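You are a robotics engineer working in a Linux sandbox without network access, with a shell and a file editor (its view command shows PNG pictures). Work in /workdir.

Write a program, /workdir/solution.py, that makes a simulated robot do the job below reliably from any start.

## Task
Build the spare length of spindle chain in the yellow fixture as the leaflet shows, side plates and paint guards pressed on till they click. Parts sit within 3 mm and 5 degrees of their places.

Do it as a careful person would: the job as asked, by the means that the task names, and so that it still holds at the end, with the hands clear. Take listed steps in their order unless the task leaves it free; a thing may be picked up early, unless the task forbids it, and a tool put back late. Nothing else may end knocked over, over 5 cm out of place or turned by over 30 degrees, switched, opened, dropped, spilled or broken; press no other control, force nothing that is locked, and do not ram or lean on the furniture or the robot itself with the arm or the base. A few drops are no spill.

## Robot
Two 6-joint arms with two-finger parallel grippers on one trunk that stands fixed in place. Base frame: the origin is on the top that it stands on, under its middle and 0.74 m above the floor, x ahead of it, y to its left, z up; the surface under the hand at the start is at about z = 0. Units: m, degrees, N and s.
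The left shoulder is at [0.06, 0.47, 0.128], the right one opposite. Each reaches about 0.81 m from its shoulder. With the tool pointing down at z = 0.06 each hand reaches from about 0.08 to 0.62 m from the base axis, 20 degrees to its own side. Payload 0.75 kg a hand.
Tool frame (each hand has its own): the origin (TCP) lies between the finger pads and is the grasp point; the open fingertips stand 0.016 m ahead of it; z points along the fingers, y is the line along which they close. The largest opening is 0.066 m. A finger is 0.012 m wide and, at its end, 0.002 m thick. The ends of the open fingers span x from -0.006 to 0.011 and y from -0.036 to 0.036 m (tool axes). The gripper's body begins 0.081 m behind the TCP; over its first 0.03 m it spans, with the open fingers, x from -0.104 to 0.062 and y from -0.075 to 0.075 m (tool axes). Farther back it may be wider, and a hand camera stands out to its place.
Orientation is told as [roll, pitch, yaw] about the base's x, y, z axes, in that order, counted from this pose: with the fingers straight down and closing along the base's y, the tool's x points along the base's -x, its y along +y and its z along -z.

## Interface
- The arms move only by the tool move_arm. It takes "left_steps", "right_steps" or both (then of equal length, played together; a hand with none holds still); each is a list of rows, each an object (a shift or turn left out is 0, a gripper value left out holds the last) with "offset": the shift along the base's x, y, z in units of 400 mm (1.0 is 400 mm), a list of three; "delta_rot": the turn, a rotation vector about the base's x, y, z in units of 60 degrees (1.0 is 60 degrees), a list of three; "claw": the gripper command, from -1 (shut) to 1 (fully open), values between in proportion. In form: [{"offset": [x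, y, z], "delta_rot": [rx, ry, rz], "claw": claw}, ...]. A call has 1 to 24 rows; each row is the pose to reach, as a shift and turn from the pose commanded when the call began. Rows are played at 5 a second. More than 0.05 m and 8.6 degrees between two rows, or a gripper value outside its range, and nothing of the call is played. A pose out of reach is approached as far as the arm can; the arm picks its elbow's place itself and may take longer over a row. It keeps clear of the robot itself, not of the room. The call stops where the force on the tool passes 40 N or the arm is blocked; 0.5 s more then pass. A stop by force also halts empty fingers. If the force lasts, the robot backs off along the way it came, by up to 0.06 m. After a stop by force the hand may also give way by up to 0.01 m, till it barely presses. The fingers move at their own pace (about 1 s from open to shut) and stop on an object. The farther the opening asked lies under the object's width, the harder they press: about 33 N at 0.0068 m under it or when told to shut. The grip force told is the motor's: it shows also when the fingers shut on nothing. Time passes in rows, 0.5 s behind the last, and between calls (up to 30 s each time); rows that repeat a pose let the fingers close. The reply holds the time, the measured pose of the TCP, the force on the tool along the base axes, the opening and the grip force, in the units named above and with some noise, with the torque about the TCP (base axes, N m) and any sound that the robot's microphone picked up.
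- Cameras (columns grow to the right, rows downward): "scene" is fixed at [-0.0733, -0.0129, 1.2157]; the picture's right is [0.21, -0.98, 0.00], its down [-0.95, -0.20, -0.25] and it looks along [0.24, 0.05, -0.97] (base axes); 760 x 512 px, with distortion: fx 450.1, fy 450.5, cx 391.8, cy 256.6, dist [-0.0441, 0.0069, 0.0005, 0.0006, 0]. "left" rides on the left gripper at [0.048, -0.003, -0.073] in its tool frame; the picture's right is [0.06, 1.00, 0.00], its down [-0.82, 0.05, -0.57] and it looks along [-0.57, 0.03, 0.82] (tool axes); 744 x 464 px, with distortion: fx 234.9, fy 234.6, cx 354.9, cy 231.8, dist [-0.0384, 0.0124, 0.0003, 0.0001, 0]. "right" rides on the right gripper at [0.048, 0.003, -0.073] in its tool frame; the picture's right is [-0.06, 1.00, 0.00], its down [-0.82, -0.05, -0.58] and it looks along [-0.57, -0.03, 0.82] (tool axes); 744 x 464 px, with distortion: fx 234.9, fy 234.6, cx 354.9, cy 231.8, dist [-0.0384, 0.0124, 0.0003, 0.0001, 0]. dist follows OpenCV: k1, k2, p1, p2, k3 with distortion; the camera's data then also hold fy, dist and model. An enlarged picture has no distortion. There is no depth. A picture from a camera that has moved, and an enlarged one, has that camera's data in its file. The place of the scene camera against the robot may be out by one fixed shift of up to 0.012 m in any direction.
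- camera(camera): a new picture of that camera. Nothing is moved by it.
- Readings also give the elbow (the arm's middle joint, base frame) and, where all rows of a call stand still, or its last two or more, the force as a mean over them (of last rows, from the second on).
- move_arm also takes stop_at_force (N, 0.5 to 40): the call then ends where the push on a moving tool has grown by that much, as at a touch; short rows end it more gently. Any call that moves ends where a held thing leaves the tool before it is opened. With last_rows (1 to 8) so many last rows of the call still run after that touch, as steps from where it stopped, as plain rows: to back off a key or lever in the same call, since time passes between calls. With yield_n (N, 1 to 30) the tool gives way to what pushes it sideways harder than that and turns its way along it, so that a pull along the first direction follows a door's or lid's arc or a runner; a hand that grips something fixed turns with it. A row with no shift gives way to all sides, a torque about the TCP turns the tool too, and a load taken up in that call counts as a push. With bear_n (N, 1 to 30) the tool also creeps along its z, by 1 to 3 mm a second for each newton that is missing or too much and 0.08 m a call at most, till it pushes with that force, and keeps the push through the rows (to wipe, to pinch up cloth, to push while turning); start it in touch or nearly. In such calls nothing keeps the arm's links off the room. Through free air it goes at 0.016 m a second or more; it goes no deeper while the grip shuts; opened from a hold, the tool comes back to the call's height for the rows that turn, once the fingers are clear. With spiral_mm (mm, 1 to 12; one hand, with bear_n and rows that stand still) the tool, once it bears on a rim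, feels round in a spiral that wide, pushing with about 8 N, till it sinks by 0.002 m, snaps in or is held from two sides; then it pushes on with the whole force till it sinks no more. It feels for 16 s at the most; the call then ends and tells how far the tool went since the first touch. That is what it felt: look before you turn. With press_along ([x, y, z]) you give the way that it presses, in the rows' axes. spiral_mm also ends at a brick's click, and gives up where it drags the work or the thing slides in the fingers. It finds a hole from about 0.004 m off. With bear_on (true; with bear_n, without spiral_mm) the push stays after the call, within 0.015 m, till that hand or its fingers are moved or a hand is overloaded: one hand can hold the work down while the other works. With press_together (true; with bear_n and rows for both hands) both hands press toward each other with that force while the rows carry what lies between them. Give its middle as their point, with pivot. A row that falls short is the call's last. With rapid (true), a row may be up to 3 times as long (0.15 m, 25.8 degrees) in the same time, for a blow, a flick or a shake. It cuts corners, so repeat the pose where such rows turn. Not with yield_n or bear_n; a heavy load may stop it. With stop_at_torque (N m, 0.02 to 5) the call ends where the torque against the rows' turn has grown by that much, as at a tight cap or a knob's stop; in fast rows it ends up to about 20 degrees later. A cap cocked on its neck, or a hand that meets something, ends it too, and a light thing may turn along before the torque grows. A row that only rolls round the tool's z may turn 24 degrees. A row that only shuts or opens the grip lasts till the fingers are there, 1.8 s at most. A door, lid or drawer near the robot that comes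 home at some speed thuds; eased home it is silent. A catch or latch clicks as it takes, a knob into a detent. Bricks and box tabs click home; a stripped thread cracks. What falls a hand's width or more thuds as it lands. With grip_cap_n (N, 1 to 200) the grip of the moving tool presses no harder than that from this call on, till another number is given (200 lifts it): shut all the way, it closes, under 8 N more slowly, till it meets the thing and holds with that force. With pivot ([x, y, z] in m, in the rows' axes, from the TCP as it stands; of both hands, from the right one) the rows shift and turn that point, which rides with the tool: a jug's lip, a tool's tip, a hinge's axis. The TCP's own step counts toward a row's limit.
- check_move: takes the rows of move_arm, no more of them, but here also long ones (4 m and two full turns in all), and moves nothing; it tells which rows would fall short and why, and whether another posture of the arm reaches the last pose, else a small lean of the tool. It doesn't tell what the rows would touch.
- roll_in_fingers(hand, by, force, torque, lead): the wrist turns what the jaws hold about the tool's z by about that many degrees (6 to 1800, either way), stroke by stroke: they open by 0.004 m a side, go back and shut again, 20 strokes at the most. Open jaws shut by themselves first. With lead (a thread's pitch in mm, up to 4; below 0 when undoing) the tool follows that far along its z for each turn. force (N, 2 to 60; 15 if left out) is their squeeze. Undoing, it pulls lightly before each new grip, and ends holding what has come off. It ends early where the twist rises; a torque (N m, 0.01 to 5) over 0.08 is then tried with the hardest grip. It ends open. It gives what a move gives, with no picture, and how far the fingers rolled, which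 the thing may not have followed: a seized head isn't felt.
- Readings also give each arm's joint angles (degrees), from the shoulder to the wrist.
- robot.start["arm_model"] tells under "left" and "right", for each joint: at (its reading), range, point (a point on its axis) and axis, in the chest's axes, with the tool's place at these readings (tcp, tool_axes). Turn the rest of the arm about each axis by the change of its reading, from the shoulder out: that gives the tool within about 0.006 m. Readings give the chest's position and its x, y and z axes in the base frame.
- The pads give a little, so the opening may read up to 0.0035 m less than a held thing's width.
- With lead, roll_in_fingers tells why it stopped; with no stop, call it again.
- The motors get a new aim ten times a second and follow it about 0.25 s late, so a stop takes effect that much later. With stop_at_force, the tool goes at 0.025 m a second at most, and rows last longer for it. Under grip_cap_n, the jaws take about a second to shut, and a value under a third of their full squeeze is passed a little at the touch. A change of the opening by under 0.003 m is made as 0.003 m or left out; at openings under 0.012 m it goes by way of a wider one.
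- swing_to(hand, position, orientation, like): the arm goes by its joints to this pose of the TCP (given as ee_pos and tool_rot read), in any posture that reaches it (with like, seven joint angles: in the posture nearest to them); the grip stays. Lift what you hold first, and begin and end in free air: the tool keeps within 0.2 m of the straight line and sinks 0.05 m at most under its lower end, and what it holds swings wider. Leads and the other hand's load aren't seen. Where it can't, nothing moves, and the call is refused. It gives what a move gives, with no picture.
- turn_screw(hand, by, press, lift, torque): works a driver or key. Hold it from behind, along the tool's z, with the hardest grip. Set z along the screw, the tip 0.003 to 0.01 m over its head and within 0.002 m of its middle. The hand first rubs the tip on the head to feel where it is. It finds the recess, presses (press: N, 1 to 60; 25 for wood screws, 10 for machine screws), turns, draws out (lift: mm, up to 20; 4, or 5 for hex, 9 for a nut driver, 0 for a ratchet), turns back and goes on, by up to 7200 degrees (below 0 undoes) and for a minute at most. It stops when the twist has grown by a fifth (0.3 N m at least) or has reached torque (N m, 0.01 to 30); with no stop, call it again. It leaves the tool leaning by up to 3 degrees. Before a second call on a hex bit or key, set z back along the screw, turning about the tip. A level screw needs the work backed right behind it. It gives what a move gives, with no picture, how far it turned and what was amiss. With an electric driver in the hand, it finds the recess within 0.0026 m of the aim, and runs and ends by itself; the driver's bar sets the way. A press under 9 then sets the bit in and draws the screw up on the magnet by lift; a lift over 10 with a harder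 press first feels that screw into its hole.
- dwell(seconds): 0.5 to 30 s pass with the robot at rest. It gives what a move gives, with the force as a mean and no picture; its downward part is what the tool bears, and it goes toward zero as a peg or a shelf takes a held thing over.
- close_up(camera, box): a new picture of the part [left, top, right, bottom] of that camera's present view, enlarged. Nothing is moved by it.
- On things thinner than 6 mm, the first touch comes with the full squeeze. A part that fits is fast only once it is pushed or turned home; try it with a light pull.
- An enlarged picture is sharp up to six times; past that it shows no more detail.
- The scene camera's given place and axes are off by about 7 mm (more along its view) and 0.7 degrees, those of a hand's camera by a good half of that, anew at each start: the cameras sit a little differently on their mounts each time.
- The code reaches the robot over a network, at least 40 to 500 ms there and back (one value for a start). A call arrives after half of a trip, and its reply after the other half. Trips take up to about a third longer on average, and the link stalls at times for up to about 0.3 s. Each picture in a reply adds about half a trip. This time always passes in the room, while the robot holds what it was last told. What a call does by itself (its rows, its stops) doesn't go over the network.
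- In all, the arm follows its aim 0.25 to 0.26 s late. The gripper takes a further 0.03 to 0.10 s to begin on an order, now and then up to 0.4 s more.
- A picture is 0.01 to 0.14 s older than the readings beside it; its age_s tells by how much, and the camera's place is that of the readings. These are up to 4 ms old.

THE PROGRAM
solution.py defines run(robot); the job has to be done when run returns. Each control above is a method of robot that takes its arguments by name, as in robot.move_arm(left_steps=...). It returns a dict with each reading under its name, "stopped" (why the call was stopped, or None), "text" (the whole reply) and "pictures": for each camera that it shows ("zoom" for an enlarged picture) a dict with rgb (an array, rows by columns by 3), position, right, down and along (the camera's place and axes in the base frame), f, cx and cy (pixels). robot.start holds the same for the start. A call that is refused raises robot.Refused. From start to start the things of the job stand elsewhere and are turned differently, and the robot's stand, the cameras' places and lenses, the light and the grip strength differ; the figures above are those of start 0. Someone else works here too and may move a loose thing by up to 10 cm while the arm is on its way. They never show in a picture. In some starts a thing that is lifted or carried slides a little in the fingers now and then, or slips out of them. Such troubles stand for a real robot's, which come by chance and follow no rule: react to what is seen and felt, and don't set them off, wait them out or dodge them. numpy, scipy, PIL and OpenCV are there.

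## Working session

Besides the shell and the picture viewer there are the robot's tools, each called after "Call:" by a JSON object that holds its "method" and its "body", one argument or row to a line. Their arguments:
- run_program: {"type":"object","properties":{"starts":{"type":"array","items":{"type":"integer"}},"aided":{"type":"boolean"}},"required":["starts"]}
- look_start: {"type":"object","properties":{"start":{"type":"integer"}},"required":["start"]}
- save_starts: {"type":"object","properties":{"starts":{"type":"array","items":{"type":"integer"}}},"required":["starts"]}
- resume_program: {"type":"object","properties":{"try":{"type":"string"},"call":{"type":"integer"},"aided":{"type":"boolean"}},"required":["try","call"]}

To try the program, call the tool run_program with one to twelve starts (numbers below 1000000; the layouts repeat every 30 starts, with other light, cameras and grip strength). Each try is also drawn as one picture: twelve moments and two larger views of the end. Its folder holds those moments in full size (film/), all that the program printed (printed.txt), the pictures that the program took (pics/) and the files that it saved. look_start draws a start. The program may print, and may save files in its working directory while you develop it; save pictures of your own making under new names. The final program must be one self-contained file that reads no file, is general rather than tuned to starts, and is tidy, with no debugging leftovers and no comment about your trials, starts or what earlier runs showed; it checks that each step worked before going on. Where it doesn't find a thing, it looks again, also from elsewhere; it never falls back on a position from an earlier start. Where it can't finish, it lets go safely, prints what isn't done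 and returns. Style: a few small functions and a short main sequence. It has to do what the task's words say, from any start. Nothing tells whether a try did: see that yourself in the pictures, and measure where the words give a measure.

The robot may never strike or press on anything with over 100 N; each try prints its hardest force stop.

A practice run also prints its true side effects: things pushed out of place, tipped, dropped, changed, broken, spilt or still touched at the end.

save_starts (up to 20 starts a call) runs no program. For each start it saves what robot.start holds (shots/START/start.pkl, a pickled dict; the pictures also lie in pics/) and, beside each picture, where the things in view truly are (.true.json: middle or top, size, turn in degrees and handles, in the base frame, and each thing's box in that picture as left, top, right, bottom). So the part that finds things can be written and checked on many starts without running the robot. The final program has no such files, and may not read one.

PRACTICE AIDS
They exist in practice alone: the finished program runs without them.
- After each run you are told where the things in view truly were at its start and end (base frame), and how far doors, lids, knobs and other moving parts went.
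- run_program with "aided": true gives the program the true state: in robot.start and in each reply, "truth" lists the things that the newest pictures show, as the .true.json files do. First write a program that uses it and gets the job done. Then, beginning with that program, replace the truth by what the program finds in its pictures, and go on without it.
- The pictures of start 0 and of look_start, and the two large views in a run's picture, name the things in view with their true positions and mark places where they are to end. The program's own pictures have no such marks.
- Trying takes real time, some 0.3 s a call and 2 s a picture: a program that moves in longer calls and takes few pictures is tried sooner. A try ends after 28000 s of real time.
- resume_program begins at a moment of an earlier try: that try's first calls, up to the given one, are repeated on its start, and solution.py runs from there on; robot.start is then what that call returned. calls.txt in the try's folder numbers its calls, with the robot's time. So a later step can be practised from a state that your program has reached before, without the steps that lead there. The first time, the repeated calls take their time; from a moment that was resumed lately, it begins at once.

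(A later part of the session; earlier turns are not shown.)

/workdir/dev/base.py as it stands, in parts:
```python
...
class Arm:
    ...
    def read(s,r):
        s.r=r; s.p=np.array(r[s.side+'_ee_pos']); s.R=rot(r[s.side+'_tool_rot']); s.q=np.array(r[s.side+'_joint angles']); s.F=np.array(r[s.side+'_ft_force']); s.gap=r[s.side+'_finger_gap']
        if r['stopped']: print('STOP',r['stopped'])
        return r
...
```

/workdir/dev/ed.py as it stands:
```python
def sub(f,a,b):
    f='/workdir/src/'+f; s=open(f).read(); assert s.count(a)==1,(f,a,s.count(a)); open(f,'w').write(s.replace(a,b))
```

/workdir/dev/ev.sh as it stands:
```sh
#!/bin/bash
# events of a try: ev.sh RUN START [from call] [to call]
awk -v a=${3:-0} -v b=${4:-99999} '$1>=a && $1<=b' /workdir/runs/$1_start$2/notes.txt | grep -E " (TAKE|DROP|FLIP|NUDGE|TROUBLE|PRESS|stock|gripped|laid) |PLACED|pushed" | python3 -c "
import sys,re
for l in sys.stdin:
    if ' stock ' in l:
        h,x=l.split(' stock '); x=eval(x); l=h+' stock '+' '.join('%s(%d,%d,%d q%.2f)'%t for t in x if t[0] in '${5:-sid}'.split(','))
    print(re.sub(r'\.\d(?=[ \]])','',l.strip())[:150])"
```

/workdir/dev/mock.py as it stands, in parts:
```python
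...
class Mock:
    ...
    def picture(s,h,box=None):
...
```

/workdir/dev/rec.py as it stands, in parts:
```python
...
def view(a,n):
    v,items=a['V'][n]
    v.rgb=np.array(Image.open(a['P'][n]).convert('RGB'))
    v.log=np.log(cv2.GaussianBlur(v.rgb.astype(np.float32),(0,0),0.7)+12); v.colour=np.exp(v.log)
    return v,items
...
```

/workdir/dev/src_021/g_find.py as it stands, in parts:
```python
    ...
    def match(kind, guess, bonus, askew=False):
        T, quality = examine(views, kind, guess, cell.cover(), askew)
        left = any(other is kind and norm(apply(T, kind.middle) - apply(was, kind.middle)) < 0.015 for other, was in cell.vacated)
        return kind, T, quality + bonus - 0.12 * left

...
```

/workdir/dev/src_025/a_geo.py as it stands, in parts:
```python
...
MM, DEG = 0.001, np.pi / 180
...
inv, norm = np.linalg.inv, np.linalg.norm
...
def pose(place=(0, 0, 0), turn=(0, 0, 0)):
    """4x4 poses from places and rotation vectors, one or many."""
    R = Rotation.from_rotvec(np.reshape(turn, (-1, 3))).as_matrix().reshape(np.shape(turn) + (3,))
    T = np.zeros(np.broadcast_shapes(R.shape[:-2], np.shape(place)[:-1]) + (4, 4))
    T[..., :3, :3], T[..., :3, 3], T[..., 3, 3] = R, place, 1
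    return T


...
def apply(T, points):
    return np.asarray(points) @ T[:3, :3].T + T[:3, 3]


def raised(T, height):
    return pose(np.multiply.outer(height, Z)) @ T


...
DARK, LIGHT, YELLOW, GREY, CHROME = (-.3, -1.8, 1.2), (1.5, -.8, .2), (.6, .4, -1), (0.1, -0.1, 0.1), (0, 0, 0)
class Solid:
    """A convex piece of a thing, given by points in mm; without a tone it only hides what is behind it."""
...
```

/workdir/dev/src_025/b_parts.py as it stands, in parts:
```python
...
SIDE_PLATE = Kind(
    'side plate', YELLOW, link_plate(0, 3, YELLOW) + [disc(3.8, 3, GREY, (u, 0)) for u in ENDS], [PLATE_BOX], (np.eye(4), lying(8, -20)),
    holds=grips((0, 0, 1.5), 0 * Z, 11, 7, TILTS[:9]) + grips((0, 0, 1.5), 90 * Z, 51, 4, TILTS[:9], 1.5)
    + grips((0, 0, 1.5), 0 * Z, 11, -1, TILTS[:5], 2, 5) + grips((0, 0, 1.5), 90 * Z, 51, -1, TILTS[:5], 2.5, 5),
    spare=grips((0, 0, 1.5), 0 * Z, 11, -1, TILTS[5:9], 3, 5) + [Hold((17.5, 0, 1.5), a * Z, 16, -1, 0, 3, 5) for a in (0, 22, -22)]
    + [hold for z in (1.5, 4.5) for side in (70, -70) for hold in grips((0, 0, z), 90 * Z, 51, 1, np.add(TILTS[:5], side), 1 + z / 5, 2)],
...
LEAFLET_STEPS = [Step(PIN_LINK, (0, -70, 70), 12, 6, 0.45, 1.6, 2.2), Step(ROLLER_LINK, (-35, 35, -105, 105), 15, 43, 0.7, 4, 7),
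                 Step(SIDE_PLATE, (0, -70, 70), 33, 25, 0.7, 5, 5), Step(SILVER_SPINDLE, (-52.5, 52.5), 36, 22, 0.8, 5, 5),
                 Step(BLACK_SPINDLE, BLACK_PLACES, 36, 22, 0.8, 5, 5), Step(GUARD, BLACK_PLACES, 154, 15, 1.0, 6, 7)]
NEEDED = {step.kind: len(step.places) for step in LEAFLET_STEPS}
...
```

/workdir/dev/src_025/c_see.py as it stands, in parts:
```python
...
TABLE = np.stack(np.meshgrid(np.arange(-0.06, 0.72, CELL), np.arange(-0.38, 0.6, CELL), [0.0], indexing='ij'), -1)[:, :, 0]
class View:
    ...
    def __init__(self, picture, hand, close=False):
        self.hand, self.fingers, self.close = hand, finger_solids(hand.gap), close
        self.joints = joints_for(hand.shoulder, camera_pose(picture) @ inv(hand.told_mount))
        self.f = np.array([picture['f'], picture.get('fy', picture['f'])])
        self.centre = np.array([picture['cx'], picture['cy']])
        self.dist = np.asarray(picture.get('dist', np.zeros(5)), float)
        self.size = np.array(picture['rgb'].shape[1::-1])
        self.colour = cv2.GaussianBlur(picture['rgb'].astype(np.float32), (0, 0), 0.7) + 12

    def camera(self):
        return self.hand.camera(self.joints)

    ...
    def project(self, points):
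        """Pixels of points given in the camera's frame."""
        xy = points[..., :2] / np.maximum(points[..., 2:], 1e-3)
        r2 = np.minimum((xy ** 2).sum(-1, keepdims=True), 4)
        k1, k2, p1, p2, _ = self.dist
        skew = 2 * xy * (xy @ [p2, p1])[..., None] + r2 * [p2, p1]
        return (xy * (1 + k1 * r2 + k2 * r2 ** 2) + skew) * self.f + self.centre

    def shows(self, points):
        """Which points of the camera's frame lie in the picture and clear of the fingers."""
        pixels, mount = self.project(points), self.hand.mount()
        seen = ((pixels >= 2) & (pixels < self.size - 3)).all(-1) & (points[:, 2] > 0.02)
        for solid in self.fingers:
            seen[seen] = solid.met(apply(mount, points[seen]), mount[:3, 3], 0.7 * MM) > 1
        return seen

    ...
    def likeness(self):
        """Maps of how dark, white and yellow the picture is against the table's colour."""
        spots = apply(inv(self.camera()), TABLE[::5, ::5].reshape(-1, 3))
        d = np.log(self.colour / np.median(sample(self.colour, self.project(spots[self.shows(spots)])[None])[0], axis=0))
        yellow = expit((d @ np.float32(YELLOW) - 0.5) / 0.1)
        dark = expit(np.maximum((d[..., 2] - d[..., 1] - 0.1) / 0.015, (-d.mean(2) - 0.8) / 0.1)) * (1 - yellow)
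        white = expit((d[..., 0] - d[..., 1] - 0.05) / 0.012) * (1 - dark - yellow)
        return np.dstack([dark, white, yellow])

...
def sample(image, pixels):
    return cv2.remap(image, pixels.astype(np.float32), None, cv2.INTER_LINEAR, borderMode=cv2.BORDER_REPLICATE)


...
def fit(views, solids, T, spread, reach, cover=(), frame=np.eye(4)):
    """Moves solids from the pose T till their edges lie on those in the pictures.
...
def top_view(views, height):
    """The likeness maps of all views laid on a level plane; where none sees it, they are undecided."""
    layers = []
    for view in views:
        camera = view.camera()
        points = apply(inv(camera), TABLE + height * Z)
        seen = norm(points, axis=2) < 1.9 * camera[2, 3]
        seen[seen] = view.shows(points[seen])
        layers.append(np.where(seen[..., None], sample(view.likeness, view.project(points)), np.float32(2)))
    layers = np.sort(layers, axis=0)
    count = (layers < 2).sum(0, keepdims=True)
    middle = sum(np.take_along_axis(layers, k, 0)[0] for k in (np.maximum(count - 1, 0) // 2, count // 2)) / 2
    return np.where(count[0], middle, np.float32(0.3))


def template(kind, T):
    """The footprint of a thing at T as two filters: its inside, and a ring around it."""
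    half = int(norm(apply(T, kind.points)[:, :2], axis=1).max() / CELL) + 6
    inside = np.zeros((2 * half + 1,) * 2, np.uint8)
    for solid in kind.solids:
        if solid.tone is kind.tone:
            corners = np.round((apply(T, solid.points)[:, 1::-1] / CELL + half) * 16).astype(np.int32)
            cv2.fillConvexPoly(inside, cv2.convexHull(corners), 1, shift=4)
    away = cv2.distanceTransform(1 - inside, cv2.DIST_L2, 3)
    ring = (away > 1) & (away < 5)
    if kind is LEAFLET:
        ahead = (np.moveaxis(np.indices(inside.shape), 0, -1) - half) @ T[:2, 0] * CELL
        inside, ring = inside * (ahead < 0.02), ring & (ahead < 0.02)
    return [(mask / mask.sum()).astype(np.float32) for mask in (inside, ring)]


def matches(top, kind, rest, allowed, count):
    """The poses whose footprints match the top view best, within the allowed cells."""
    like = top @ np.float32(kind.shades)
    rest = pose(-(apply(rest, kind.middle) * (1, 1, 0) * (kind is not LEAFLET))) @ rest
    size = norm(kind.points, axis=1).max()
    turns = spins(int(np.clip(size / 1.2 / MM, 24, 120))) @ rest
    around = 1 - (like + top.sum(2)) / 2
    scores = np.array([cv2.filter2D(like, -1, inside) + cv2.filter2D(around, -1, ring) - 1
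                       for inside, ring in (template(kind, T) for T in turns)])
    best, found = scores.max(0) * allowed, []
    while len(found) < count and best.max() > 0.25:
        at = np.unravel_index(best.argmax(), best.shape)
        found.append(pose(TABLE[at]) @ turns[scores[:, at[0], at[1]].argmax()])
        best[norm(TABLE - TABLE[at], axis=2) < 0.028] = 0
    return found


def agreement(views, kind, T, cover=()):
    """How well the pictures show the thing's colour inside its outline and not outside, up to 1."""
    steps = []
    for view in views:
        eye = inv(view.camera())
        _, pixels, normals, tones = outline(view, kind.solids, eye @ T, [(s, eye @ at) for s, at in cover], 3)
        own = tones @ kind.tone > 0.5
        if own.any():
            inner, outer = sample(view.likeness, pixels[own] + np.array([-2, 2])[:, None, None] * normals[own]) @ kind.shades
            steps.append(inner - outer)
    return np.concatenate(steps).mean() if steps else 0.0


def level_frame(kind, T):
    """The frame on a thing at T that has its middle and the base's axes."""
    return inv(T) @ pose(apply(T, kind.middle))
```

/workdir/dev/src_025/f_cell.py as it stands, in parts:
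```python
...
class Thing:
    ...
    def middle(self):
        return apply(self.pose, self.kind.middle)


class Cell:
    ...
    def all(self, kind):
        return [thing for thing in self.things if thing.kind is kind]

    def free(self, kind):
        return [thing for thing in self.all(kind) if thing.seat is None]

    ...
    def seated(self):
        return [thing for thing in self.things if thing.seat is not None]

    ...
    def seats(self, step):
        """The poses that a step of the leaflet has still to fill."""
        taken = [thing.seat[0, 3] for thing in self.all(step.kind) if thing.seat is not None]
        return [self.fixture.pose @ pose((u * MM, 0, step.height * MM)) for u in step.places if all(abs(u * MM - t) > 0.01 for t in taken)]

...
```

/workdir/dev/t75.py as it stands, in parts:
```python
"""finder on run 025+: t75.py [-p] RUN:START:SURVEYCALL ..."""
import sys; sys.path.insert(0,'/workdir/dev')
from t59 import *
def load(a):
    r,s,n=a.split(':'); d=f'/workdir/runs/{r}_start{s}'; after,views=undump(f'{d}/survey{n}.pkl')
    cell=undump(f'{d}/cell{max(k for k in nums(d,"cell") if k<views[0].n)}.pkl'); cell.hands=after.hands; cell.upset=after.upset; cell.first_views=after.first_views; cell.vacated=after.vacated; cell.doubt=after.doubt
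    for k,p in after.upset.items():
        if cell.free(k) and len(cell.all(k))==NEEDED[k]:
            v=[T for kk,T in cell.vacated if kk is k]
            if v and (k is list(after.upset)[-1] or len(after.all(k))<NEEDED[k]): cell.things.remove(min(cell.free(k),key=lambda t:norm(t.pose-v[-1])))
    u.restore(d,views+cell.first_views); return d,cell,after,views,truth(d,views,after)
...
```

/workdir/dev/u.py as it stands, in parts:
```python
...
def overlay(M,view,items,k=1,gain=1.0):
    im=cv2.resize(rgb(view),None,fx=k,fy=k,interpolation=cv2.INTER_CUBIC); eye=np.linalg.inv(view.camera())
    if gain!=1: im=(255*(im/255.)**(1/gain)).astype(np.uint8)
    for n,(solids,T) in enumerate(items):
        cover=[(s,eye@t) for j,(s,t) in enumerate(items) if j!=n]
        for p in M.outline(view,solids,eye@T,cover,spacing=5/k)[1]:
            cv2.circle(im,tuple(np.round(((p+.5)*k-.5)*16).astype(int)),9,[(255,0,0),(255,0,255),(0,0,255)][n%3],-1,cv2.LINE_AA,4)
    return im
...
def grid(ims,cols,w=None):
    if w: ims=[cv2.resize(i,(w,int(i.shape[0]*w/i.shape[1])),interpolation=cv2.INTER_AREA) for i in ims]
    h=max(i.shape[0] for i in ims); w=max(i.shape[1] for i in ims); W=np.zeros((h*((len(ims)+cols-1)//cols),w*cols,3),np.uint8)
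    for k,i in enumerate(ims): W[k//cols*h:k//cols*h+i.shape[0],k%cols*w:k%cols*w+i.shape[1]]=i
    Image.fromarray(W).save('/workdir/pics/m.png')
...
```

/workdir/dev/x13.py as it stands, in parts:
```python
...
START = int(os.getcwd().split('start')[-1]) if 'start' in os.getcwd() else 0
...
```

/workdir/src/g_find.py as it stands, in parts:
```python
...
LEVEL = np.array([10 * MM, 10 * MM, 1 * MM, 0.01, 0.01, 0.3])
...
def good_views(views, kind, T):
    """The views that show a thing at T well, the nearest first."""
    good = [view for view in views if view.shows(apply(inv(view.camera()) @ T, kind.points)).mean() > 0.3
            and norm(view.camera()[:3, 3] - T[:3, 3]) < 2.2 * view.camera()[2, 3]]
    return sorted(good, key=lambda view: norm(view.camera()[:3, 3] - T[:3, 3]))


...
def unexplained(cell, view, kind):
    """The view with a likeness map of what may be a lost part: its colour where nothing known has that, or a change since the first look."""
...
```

```bash
cd /workdir && dev/ev.sh 025 122 150 620 sid; echo; dev/ev.sh 025 128 60 330 pin; echo; dev/ev.sh 025 129 280 520 sid; echo; dev/ev.sh 025 130 0 560 pin
```

```text
155 374s PLACED pin link 0.52 off=[-0 0 0 -0 -0 -0]
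155 374s TAKE roller link right 0 0.75 [141 -17 9] [254 -119 15]
162 387s gripped 10.60 miss=[-0 0 -0 -0 -0 -0] F=[-0 -1 3]
175 408s PLACED roller link 0.56 off=[0 0 0 1 -0 -0]
175 408s TAKE roller link left 0 0.84 [399 112 8] [255 90 15]
183 426s gripped 10.60 miss=[-0 0 -0 0 -0 0] F=[0 -0 4]
197 449s PLACED roller link 0.57 off=[-0 0 0 2 1 -0]
197 449s TAKE paint guard right 94 6.31 [210 -122 10] [96 -180 10]
205 469s gripped 41.00 miss=[-0 -1 0 0 0 0] F=[-1 -0 7]
210 479s laid F=[1 0 12] off=[-0 1 0 0 0 0]
212 483s TAKE roller link left 0 1.24 [271 326 7] [253 20 15]
220 499s gripped 10.60 miss=[-0 -0 -0 -0 0 0] F=[0 0 5]
233 521s PLACED roller link 0.62 off=[0 0 0 0 0 0]
233 521s TAKE roller link left 1 1.57 [91 228 8] [252 -50 15]
240 535s gripped 10.60 miss=[-0 -0 -0 -0 0 -0] F=[-1 0 7]
254 562s PLACED roller link 0.64 off=[-0 -1 0 -1 0 0]
254 562s TAKE side plate right 0 1.33 [270 -236 22] [252 -85 33]
262 579s gripped 10.40 miss=[0 0 1 -0 -0 0] F=[-0 0 5]
275 600s PLACED side plate 0.65 off=[0 -0 0 0 0 -0]
275 600s PRESS side plate right 1.19 [63 20 5 0 63 63] [0 2 2 -0 -0 0]
290 626s TAKE side plate right 0 1.45 [180 -223 22] [254 -15 33]
297 638s gripped 10.40 miss=[0 -0 -0 0 0 -0] F=[0 1 7]
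310 661s PLACED side plate 0.64 off=[1 -0 0 0 0 -0]
310 661s PRESS side plate right 1.42 [66 32 -13 -0 71 -112] [0 3 2 0 0 -0]
325 689s TAKE side plate right 2 2.12 [225 -230 22] [258 54 33]
332 702s gripped 10.40 miss=[0 -0 -0 0 -0 -0] F=[-0 0 6]
335 711s DROP side plate [260 54 86]
336 713s TROUBLE the right arm stopped: dropped
361 767s stock sid(238,61,21 q0.42)
361 767s TAKE side plate left 25 9.43 [237 60 21] [321 169 0]
370 817s gripped 0.00 miss=[0 -2 0 -0 0 0] F=[-1 4 10]
372 821s TROUBLE the fingers missed a side plate
420 934s stock
420 934s TROUBLE a side plate is not to be found
465 1064s stock
465 1064s TROUBLE a side plate is not to be found
510 1195s stock sid(-40,-302,16 q0.39)
510 1195s TAKE side plate right 50 16.19 [-39 -301 16] [173 -37 8]
513 1231s TROUBLE a side plate is not where it was
558 1333s stock sid(-49,-295,14 q0.59)
558 1333s TAKE side plate right 49 13.84 [-49 -295 14] [118 51 0]
561 1341s TROUBLE a side plate is not where it was
607 1463s stock sid(12,-300,10 q0.68)
607 1463s TAKE side plate right 44 17.42 [12 -299 10] [184 98 8]
610 1501s TROUBLE a side plate is not where it was

69 138s PLACED pin link 0.57 off=[0 -0 0 -0 -0 0]
69 138s TAKE pin link left 0 1.22 [117 212 23] [257 -12 12]
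77 154s gripped 40.80 miss=[-0 -0 0 0 0 -0] F=[1 -0 7]
84 164s DROP pin link [258 -10 43]
85 166s TROUBLE the left arm stopped: dropped
112 217s stock pin(236,-7,37 q0.44)
112 217s TAKE pin link left 1 2.11 [235 -6 37] [257 -12 12]
116 255s TROUBLE a pin link is not where it was
162 344s stock
162 344s TROUBLE a pin link is not to be found
207 460s stock pin(240,-16,37 q0.33)
207 460s TAKE pin link right 4 4.15 [240 -16 37] [257 -12 12]
211 499s TROUBLE a pin link is not where it was
258 593s stock pin(220,-10,11 q0.35)
258 593s TAKE pin link right 58 9.75 [220 -9 10] [153 -139 8]
262 631s TROUBLE a pin link is not where it was
309 726s stock pin(244,-7,36 q0.32)
309 726s NUDGE pin link right 0.09 [244 -6 35] [-36 -2 0]
312 733s   pushed miss=[0 -0 -3] F=[-0 0 1] stop=False
313 736s   pushed miss=[1 -0 -2] F=[1 2 -0] stop=False

291 632s TAKE side plate right 4 2.87 [290 -152 22] [260 89 33]
300 650s gripped 10.50 miss=[0 -0 0 0 -0 0] F=[0 -1 4]
308 665s DROP side plate [258 89 69]
309 666s TROUBLE the right arm stopped: dropped
335 721s stock sid(248,-141,21 q0.89)
357 798s stock sid(248,-141,21 q0.89)
357 798s TAKE side plate right 21 3.64 [248 -141 21] [258 88 33]
364 839s gripped 10.50 miss=[2 0 5 -0 0 -0] F=[-0 0 4]
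441 960s TROUBLE a side plate does not go in
446 968s laid F=[0 -0 3] off=[-0 0 5 -0 0 0]
494 1072s stock sid(131,28,1 q0.91)
494 1072s TAKE side plate left 18 3.79 [131 27 1] [261 90 33]
502 1115s gripped 10.50 miss=[-1 0 2 -0 -0 -0] F=[-0 0 10]

27 49s stock pin(326,193,23 q0.68) pin(161,-107,23 q0.67) pin(16,124,23 q0.61)
27 49s TAKE pin link right 0 0.75 [161 -106 23] [261 -79 12]
34 84s gripped 40.80 miss=[-0 -0 -0 0 -0 -0] F=[-0 -0 6]
52 116s PLACED pin link 0.56 off=[-0 0 0 -0 0 -0]
52 116s TAKE pin link left 0 0.75 [325 193 23] [258 60 12]
60 131s gripped 40.80 miss=[0 -0 1 0 0 0] F=[-0 -1 5]
62 135s TROUBLE the left arm stopped: stopped in row 8 (left hand): the held thing left the tool; the commanded pose is now the measured one
87 183s stock pin(14,124,23 q0.74)
111 261s stock pin(15,124,24 q0.75)
111 261s TAKE pin link left 0 0.76 [14 124 23] [258 60 12]
119 305s gripped 40.80 miss=[-0 0 0 -0 -0 -0] F=[1 -0 3]
134 338s PLACED pin link 0.57 off=[-0 -0 0 0 0 0]
156 382s stock
179 459s stock
179 459s TROUBLE a pin link is not to be found
204 538s stock
228 617s stock
228 617s TROUBLE a pin link is not to be found
275 730s stock
275 730s TROUBLE a pin link is not to be found
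320 867s stock
320 867s TROUBLE a pin link is not to be found
367 1011s stock
367 1011s TROUBLE a pin link is not to be found
413 1155s stock pin(238,43,37 q0.29)
413 1155s TAKE pin link left 4 0.94 [238 42 37] [259 -9 12]
418 1199s TROUBLE a pin link is not where it was
465 1311s stock pin(248,39,35 q0.25)
465 1311s TAKE pin link right 7 4.45 [247 39 34] [259 -9 12]
468 1347s TROUBLE a pin link is not where it was
515 1458s stock pin(217,43,13 q0.25)
515 1458s TAKE pin link left 59 8.20 [216 43 13] [406 307 8]
524 1510s gripped 40.80 miss=[-1 0 2 -0 -0 0] F=[-0 -0 4]
529 1522s laid F=[-1 1 10] off=[-0 -1 -1 -0 -0 0]
531 1526s TAKE pin link left 52 3.55 [396 286 5] [156 -55 0]
538 1542s gripped 40.80 miss=[-1 0 1 -0 0 0] F=[-0 -0 4]
543 1554s laid F=[-0 1 1] off=[-1 0 0 0 0 -0]
545 1558s TAKE pin link right 0 0.84 [156 -55 23] [259 -9 12]
553 1577s gripped 40.80 miss=[-1 0 0 0 0 0] F=[-0 1 7]
555 1584s DROP pin link [250 -11 77]
556 1586s TROUBLE the right arm stopped: dropped
```

```bash
cd /workdir && cat > dev/t76.py <<'EOF'
"""pictures of a stray: t76.py RUN:START:SURVEYCALL:kind ...  (colour crops and residual crops)"""
import sys; sys.path.insert(0,'/workdir/dev')
from t75 import *
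ims=[]
for a in sys.argv[1:]:
    a,k=a.rsplit(':',1); d,cell,after,views,tr=load(a); kind=next(x for x in NEEDED if x.name.startswith(k))
    known=[t for t in after.all(kind) if t.seat is not None or getattr(t,'quality',1)>.6]
    c,t=max([(c,t) for name,c,t in tr if name==kind.name],key=lambda x:min([norm(t.middle()-x[0]) for t in known]+[1]))
    print(a,np.round(c*1000),'tilt',t['tilt'],'size',np.round(np.array(t['size'])*1000),'fixture',np.round(after.fixture.pose[:2,3]*1000),[(np.round(x.middle()*1000),round(x.quality,2)) for x in after.free(kind)])
    items=[(x.kind.solids,x.pose) for x in after.free(kind)]; after.things=[x for x in after.things if x.kind is not kind or x in known]
    vs=sorted([v for v in views if v.shows(apply(inv(v.camera()),c[None]))[0]],key=lambda v:norm(v.camera()[:3,3]-c))[:3]
    for v in vs:
        p=tuple(float(x) for x in v.project(apply(inv(v.camera()),c[None]))[0]*3); r=unexplained(after,v,kind).likeness.max(2)
        ims+=[cv2.getRectSubPix(u.overlay(M,v,items,3,1.0),(230,200),p),cv2.getRectSubPix(cv2.resize((r*255).astype(np.uint8),None,fx=3,fy=3),(230,200),p)[...,None].repeat(3,2)]
u.grid(ims,6)
EOF
rm -f pics/m.png; python3 dev/t76.py 025:126:450:side 025:130:1062:side 025:129:335:side 025:122:361:side 025:122:420:side 025:128:112:pin 025:130:87:pin
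```

```text
025:126:450 [254. 165.  35.] tilt 180 size [51. 16.  3.] fixture [254.  95.] []
025:130:1062 [261.  61.  36.] tilt 0 size [51. 16.  3.] fixture [262. -10.] []
025:129:335 [260.  88.  36.] tilt 0 size [51. 16.  3.] fixture [259.  88.] [(array([ 248., -141.,   21.]), np.float64(0.89))]
025:122:361 [236.  56.  14.] tilt 180 size [51. 16.  3.] fixture [258. -16.] [(array([238.,  61.,  21.]), np.float64(0.42))]
025:122:420 [234.  31.  14.] tilt 180 size [51. 16.  3.] fixture [258. -16.] []
025:128:112 [216. -11.  12.] tilt 113 size [51. 16. 46.] fixture [257. -12.] [(array([236.,  -7.,  37.]), np.float64(0.44))]
025:130:87 [213.  44.  12.] tilt 113 size [51. 16. 46.] fixture [259. -10.] [(array([ 14., 124.,  23.]), np.float64(0.74))]
```

View /workdir/pics/m.png

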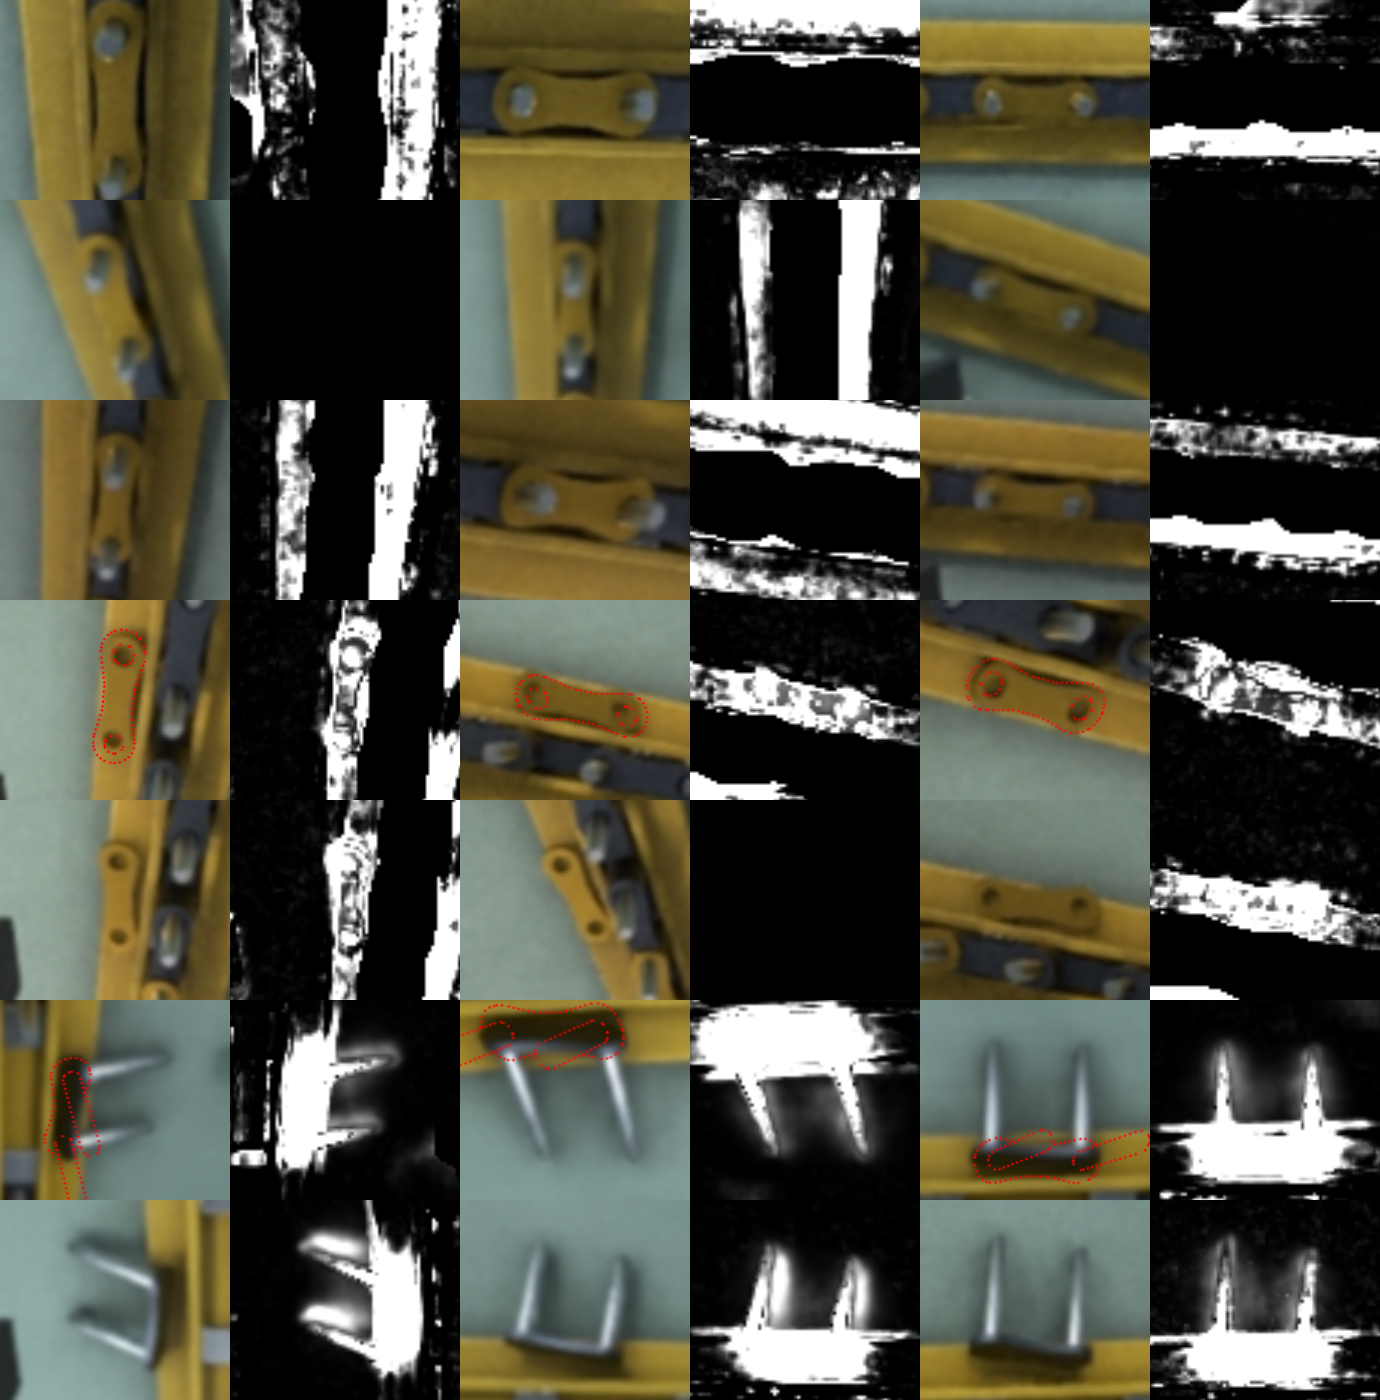

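```bash
cd /workdir && awk '$1>=258 && $1<=262' runs/025_start128/notes.txt | cut -c1-150 | grep -v stock; dev/ev.sh 025 121 260 760 sid | grep -v "gripped\|PLACED"; dev/ev.sh 025 131 560 900 pai | grep -v "gripped\|PLACED"; rm -f pics/m.png; python3 - <<'EOF'
import sys; sys.path.insert(0,'/workdir/dev')
import u,cv2,re
ims=[]
for s,rng in ((128,(255,263)),(125,(0,400)),(131,(0,900)),(121,(0,700)),(126,(340,345)),(129,(0,130)),(122,(362,372))):
    L=open(f'/workdir/runs/025_start{s}/notes.txt').read().split('\n')
    for l in L:
        m=re.match(r'(\d+) \S+ spot (\w+ \w+) (\S+)',l)
        if m and rng[0]<=int(m[1])<=rng[1] and (float(m[3])<.31 or s==122):
            im=cv2.imread(f'/workdir/runs/025_start{s}/o%04d.jpg'%int(m[1]))[...,::-1].copy(); cv2.putText(im,f'{s}:{m[1]} {m[3]}',(10,40),0,1.2,(255,255,255),2); ims.append(im)
u.grid(ims,3,460)
EOF
```

```text
258 593s pairs [0.3 0.5 0.3 0.4 0.6 0.3 0.2 0.3 0.2 0.4 28.6 18.4 15.4 9.1 25.0 6.4 14.9 17.8 9.7 19.0]
258 593s TAKE pin link right 58 9.75 [220.2 -9.7 10.5] [153.9 -139.7 8.0]
261 630s spot pin link 0.28 step=[2.2 -3.4 3.5 0.1 1.5 1.0]
262 631s TROUBLE a pin link is not where it was 
274 653s PRESS side plate left 1.39 [-66 31 -11 0 70 114] [0 3 2 -0 0 0]
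292 694s TAKE side plate right 3 3.06 [232 -116 22] [261 92 33]
303 719s DROP side plate [256 4 95]
304 721s TROUBLE the right arm stopped: dropped
329 777s stock sid(274,-113,22 q0.71) sid(258,-99,12 q0.59)
329 777s TAKE side plate right 21 3.23 [273 -112 22] [261 92 33]
349 820s PRESS side plate left 1.18 [-61 20 6 -0 63 -61] [0 2 2 0 0 0]
363 860s NUDGE side plate right 1.76 [257 -98 11] [-4 36 0]
367 896s   pushed miss=[-0 -0 -4] F=[-0 0 1] stop=False
368 899s   pushed miss=[-0 -1 -4] F=[-0 -2 1] stop=False
369 902s TROUBLE no hand can bring a side plate to its place
392 965s stock sid(261,-93,13 q0.70)
392 965s TAKE side plate right 23 8.96 [260 -92 13] [122 21 0]
395 1002s TROUBLE a side plate is not where it was
441 1133s stock sid(261,-93,14 q0.70)
441 1133s TAKE side plate right 49 10.82 [260 -92 13] [169 97 0]
444 1170s TROUBLE a side plate is not where it was
490 1300s stock sid(261,-93,13 q0.58)
490 1300s NUDGE side plate right 1.21 [260 -93 13] [-3 36 0]
493 1340s   pushed miss=[-0 0 -3] F=[-0 0 1] stop=False
494 1343s   pushed miss=[1 -1 -3] F=[-0 -2 0] stop=False
518 1440s stock sid(261,-95,22 q0.57)
518 1440s TAKE side plate right 32 8.17 [260 -94 22] [103 24 0]
527 1490s TROUBLE the fingers missed a side plate
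550 1552s stock sid(260,-93,14 q0.55)
550 1552s TAKE side plate right 24 9.06 [260 -92 14] [151 42 0]
560 1607s TROUBLE the fingers missed a side plate
608 1738s stock sid(265,-97,13 q0.44)
608 1738s TAKE side plate right 24 10.98 [265 -97 12] [177 30 0]
618 1794s TROUBLE the fingers missed a side plate
664 1921s stock sid(273,-89,11 q0.71)
664 1921s TAKE side plate right 23 10.70 [272 -89 11] [132 20 0]
677 1983s laid F=[0 0 0] off=[0 0 -0 0 -0 -0]
679 1987s TAKE side plate left 18 3.58 [132 20 1] [263 163 33]
701 2041s PRESS side plate left 1.08 [-56 10 21 -0 57 -55] [0 2 1 -0 0 0]
720 2083s TROUBLE a side plate has not clicked
722 2089s PRESS side plate left 1.14 [-56 10 21 0 57 33] [0 2 1 -0 0 0]
739 2122s TROUBLE a side plate has not clicked
741 2130s TAKE side plate left 8 3.72 [263 163 34] [423 340 26]
753 2163s laid F=[-1 1 0] off=[-1 -0 0 -0 0 0]
580 951s PRESS paint guard right 1.38 [61 13 -14 -0 91 -103] [0 2 2 0 0 -0]
596 971s TAKE paint guard left 2 2.19 [336 149 10] [262 10 154]
600 980s TROUBLE a paint guard is not where it was
623 1022s stock pai(508,-78,10 q0.96) pai(326,136,10 q0.70)
623 1022s NUDGE paint guard left -2.18 [326 135 10] [8 36 0]
627 1061s   pushed miss=[0 0 -3] F=[0 -0 1] stop=False
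628 1064s   pushed miss=[0 -1 -2] F=[1 -1 0] stop=False
651 1106s stock pai(508,-78,10 q0.94) pai(343,164,10 q0.76)
651 1106s TAKE paint guard left 4 2.45 [342 164 10] [262 10 154]
672 1164s PRESS paint guard left 3.02 [-66 31 -42 0 101 128] [0 3 2 -0 0 -0]
688 1189s TAKE paint guard right 89 4.82 [508 -78 9] [108 -132 10]
693 1202s TROUBLE a paint guard is not where it was
716 1246s stock pai(503,-163,10 q0.79)
716 1246s TAKE paint guard right 26 4.45 [502 -163 9] [131 -37 10]
728 1297s laid F=[0 -0 7] off=[0 -1 -0 0 -0 0]
730 1299s TAKE paint guard right 0 2.76 [141 -56 10] [262 -25 154]
751 1337s PRESS paint guard right 2.25 [65 27 -36 0 98 124] [0 3 2 -0 0 -0]
```

View /workdir/pics/m.png

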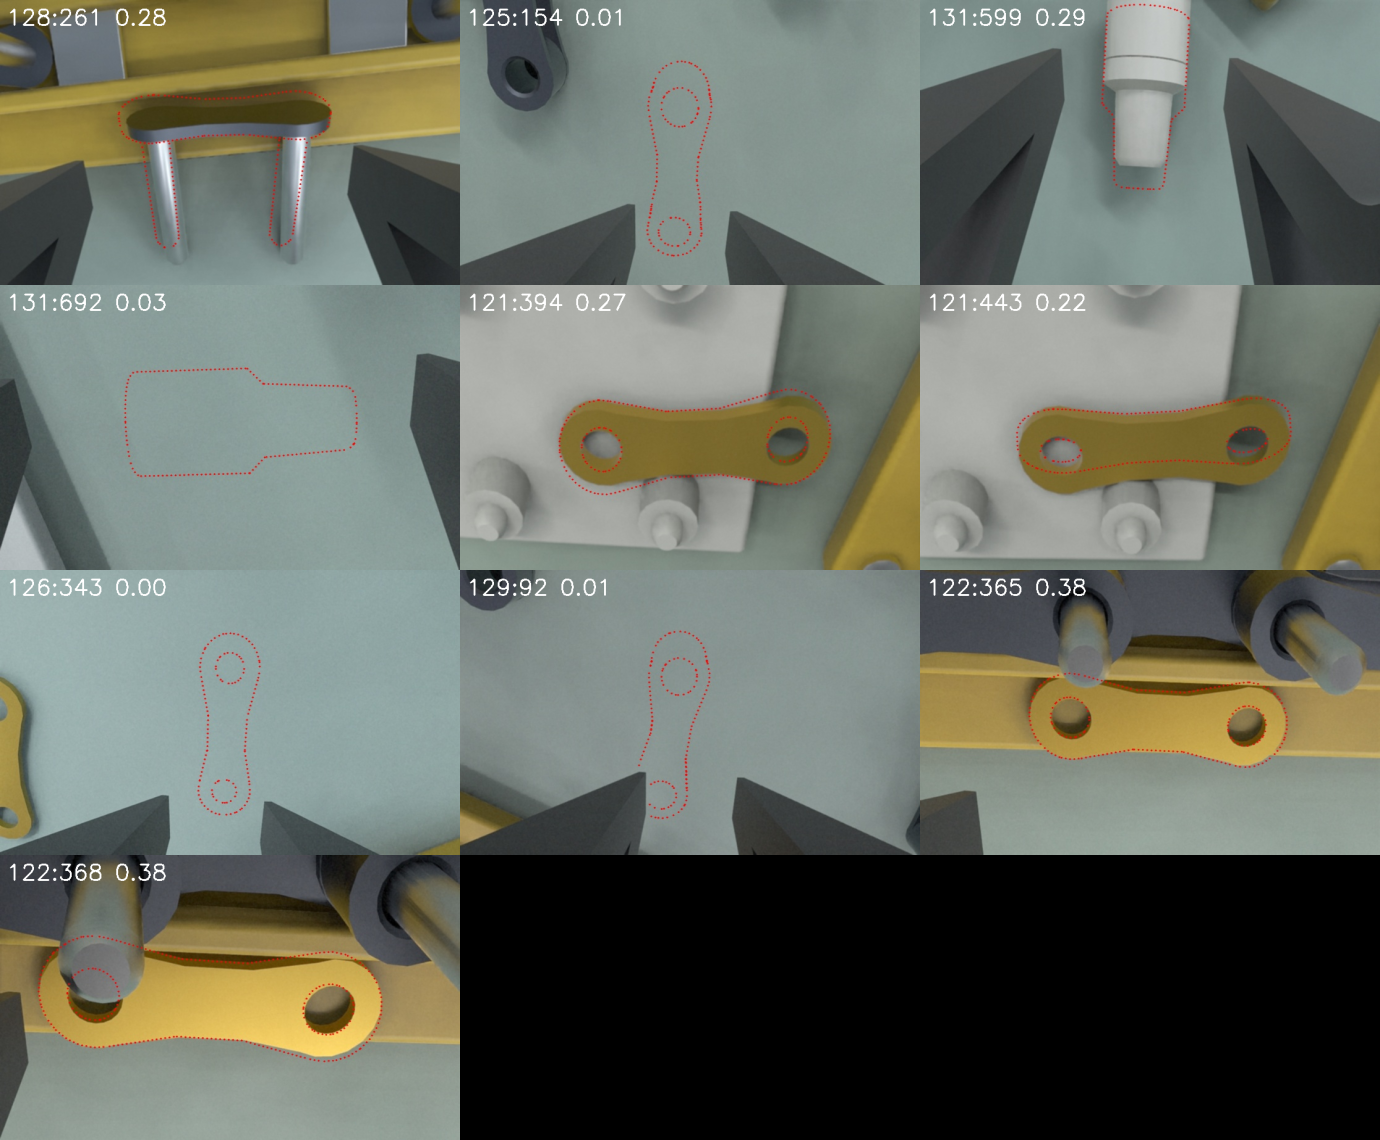

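```bash
cd /workdir && cat > /tmp/e4.py <<'EOF'
import sys; sys.path.insert(0,'/workdir/dev')
from ed import sub
sub('c_see.py',"self.colour = cv2.GaussianBlur(picture['rgb'].astype(np.float32), (0, 0), 0.7) + 12","self.colour = cv2.GaussianBlur(picture['rgb'].astype(np.uint16) * 16, (0, 0), 0.7) + 192")
sub('c_see.py','''against the table's colour."""''','''against the table's colour, in percent."""''')
sub('c_see.py',"return np.dstack([dark, white, yellow])","return np.uint8(100 * np.dstack([dark, white, yellow]).clip(0, 1) + 0.5)")
sub('c_see.py',"cv2.INTER_LINEAR, borderMode=cv2.BORDER_REPLICATE)\n","cv2.INTER_LINEAR, borderMode=cv2.BORDER_REPLICATE).astype(np.float32)\n")
s=open('/workdir/src/c_see.py').read()
a=s.index("        layers.append(np.where(seen"); b=s.index('def template')
sub('c_see.py',s[a:b],'''        layers.append(np.uint8(np.where(seen[..., None], sample(view.likeness, view.project(points)), 255)))
    layers = np.sort(layers, axis=0)
    count = (layers < 255).sum(0, keepdims=True)
    middle = sum(np.take_along_axis(layers, k, 0)[0] for k in (np.maximum(count - 1, 0) // 2, count // 2))
    return np.float32(np.where(count[0], middle / 200, 0.3))


''')
s=open('/workdir/src/c_see.py').read()
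a=s.index("    scores = np.array([cv2.filter2D"); b=s.index('        best[norm(TABLE - TABLE[at]')
sub('c_see.py',s[a:b],'''    best, turn, found = np.zeros(like.shape), np.zeros(like.shape, int), []
    for k, (inside, ring) in enumerate(template(kind, T) for T in turns):
        score = (cv2.filter2D(like, -1, inside) + cv2.filter2D(around, -1, ring) - 1) * allowed
        turn[score > best], best = k, np.maximum(best, score)
    while len(found) < count and best.max() > 0.25:
        at = np.unravel_index(best.argmax(), best.shape)
        found.append(pose(TABLE[at]) @ turns[turn[at]])
''')
sub('c_see.py',"steps.append(inner - outer)","steps.append((inner - outer) / 100)")
EOF
python3 /tmp/e4.py; grep -n "colour" dev/u.py dev/hooks.py; sed -n 68,124p src/a_geo.py
```

```text
dev/u.py:10:def rgb(view): return np.clip(view.colour-12,0,255).astype(np.uint8)
dev/u.py:27:        v.colour=cv2.GaussianBlur(np.array(Image.open(P[v.n]).convert('RGB')).astype(np.float32),(0,0),0.7)+12
dev/hooks.py:26:            d={k:v for k,v in o.__dict__.items() if k not in ('likeness','log','colour','reply','found')}
dev/hooks.py:53:        im=np.clip(view.colour-12,0,255); im=(255*(im/255)**.7).astype(np.uint8); eye=inv(view.camera())
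class Solid:
    """A convex piece of a thing, given by points in mm; without a tone it only hides what is behind it."""

    def __init__(self, points, tone=None):
        self.points = np.asarray(points, float) * MM
        hull = ConvexHull(self.points)
        self.tone, self.faces = tone, hull.equations
        self.planes = np.unique(hull.equations.round(7), axis=0)
        face, corner = np.nonzero(hull.neighbors > np.arange(len(hull.simplices))[:, None])
        self.sides = np.c_[face, hull.neighbors[face, corner]]
        self.ends = self.points[np.c_[hull.simplices[face, (corner + 1) % 3], hull.simplices[face, (corner + 2) % 3]]]
        self.middle = self.points.mean(0)
        self.radius = norm(self.points - self.middle, axis=1).max()

    def at(self, T):
        return Solid(apply(T, self.points) / MM, self.tone)

    def edges(self, eye):
        """End points of the edges that form the outline as seen from the eye."""
        return self.ends[(self.faces @ np.r_[eye, 1] > 0)[self.sides].sum(1) == 1]

    def met(self, points, eye, margin=0.0):
        """Where the rays from the eye enter the solid, as shares of the way to the points; infinite if they pass it."""
        share = np.full(len(points), np.inf)
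        near = unit(points - eye) @ (self.middle - eye) > np.sqrt(max(0, norm(self.middle - eye) ** 2 - (self.radius + margin) ** 2))
        if near.any():
            rise = (points[near] - eye) @ self.planes[:, :3].T
            t = (margin - self.planes @ np.r_[eye, 1]) / np.where(rise == 0, 1e-12, rise)
            enter, leave = np.where(rise < 0, t, 0).max(1), np.where(rise >= 0, t, np.inf).min(1)
            share[near] = np.where(enter <= leave, enter, np.inf)
        return share


def rings(profile, at=(0, 0)):
    """Points of a turned piece, from (radius, height) pairs."""
    return [(at[0] + r * np.cos(a), at[1] + r * np.sin(a), z) for r, z in profile for a in np.arange(24) * 15 * DEG]


def lathe(profile, tone, at=(0, 0)):
    return Solid(rings(profile, at), tone)


def disc(radius, height, tone, at=(0, 0)):
    return lathe([(radius, height + 0.04), (radius, height + 0.08)], tone, at)


def block(xs, ys, zs, tone, round_by=0.0):
    corners = np.array([(x, y, z) for x in xs for y in ys for z in zs], float)
    out = np.sign(corners - corners.mean(0))
    ways = unit(np.array([(i, j, k) for i in (0, 1) for j in (0, 1) for k in (0, 1)][1:], float))
    return Solid(np.concatenate([corners + round_by * out * (way - 1) for way in ways]), tone)


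def link_plate(low, high, tone):
    def half(s):
        return rings([(8, low), (8, high)], (s * 17.5, 0)) + [(s * 5, y, z) for y in (-5.5, 5.5) for z in (low, high)]
    return [Solid(half(-1), tone), Solid(half(1), tone), block((-5, 5), (-5.5, 5.5), (low, high), tone)]
```

```bash
cd /workdir && sed -i 's/np.clip(view.colour-12,0,255)/np.clip(view.colour\/16-12,0,255)/' dev/u.py dev/hooks.py && sed -i 's/astype(np.float32),(0,0),0.7)+12/astype(np.uint16)*16,(0,0),0.7)+192/' dev/u.py && cat > dev/t77.py <<'EOF'
"""plate on the fixture: scores of guesses along ledges and seats"""
import sys; sys.path.insert(0,'/workdir/dev')
from t75 import *
PLAIN=[Solid(s.points/MM,CHROME) for s in SIDE_PLATE.solids[:3]]+[Solid(s.points/MM,GREY) for s in SIDE_PLATE.solids[3:]]
for a in sys.argv[1:]:
    d,cell,after,views,tr=load(a); kind=SIDE_PLATE; F=after.fixture.pose
    c,t=max([(c,t) for name,c,t in tr if name==kind.name],key=lambda x:min([norm(t.middle()-x[0]) for t in after.all(kind) if t.seat is not None or t.quality>.6]+[1]))
    cover=[(x.kind.solids,x.pose) for x in [after.fixture]+after.seated()]; print(a,len(views),np.round(apply(inv(F),c)*1000)); t0=time.time()
    G=[F@pose((u*MM,v*MM,12*MM)) for u in range(-120,121,10) for v in(-22,22)]+[raised(T,h*MM) for T in after.seats(LEAFLET_STEPS[2]) for h in(0,12,25)]
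    for name,solids,cov in(('bare',kind.solids,()),('cover',kind.solids,cover),('plain',PLAIN,cover)):
        R=[]
        for T in G:
            good=good_views(views,kind,T)[:6]; T,s,_=fit(good,solids,T,LEVEL,np.array([7,4,2])*MM,cov,level_frame(kind,T)); R.append((s,agreement(good,kind,T,cov),norm(apply(T,kind.middle)-c)<.007,np.round(apply(inv(F)@T,kind.middle)*1000).astype(int)))
        for ok in(1,0):
            r=max([r for r in R if r[2]==ok],key=lambda r:r[0],default=None); print('    ',name,'true ' if ok else 'false',r and 'e%.2f a%.2f %s'%(r[0],r[1],r[3]),end='')
        print('  %.0fs'%(time.time()-t0),flush=True)
EOF
(OMP_NUM_THREADS=1 python3 dev/t77.py 025:122:361 025:122:420 025:122:465 >/tmp/o0 2>&1 &) ; OMP_NUM_THREADS=1 timeout 560 python3 dev/t77.py 025:126:450 025:130:1062 025:129:335 >/tmp/o1 2>&1; sleep 20; cat /tmp/o0 /tmp/o1
```

```text
025:122:361 10 [72. 23. 14.]
     bare true  e0.35 a0.34 [72 22 13]     bare false e0.32 a0.38 [110  22  13]  4s
     cover true  e0.26 a0.91 [69 21 14]     cover false e0.44 a0.47 [122  20  13]  10s
     plain true  e0.39 a0.93 [73 21 13]     plain false e0.36 a-0.35 [69  2 46]  16s
025:122:420 20 [47. 25. 14.]
     bare true  e0.34 a0.39 [48 24 13]     bare false e0.33 a0.30 [-123   22   13]  5s
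     cover true  e0.37 a0.86 [50 23 13]     cover false e0.47 a0.87 [-122   21   13]  12s
     plain true  e0.34 a0.65 [47 22 13]     plain false e0.34 a-0.21 [68  5 46]  18s
025:122:465 20 [47. 25. 14.]
     bare true  e0.33 a0.37 [48 22 13]     bare false e0.32 a0.35 [-123   22   13]  5s
     cover true  e0.32 a0.84 [50 22 14]     cover false e0.41 a0.74 [-122  -21   13]  12s
     plain true  e0.37 a0.94 [47 23 14]     plain false e0.33 a-0.16 [70  4 47]  20s
025:126:450 10 [70. -1. 35.]
     bare true  e0.34 a0.05 [69  0 35]     bare false e0.32 a0.32 [122  22  13]  4s
     cover true  e0.56 a0.16 [69 -1 35]     cover false e0.49 a0.06 [70 -1 46]  10s
     plain true  e0.45 a0.13 [69  0 35]     plain false e0.41 a0.04 [70  0 46]  17s
025:130:1062 20 [71.  0. 36.]
     bare true  e0.35 a0.11 [70  0 35]     bare false e0.32 a0.32 [-124   22   13]  5s
     cover true  e0.61 a0.28 [70  0 35]     cover false e0.48 a0.12 [72  0 46]  12s
     plain true  e0.41 a0.25 [70  1 35]     plain false e0.33 a0.70 [-114  -24   13]  19s
025:129:335 10 [ 0. -1. 36.]
     bare true  e0.31 a0.06 [-1 -2 35]     bare false e0.32 a0.29 [-123  -23   13]  5s
     cover true  e0.54 a0.18 [ 0 -1 36]     cover false e0.47 a0.02 [ 1 -1 46]  11s
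     plain true  e0.37 a0.10 [-1  0 35]     plain false e0.38 a-0.14 [68  2 34]  18s
```

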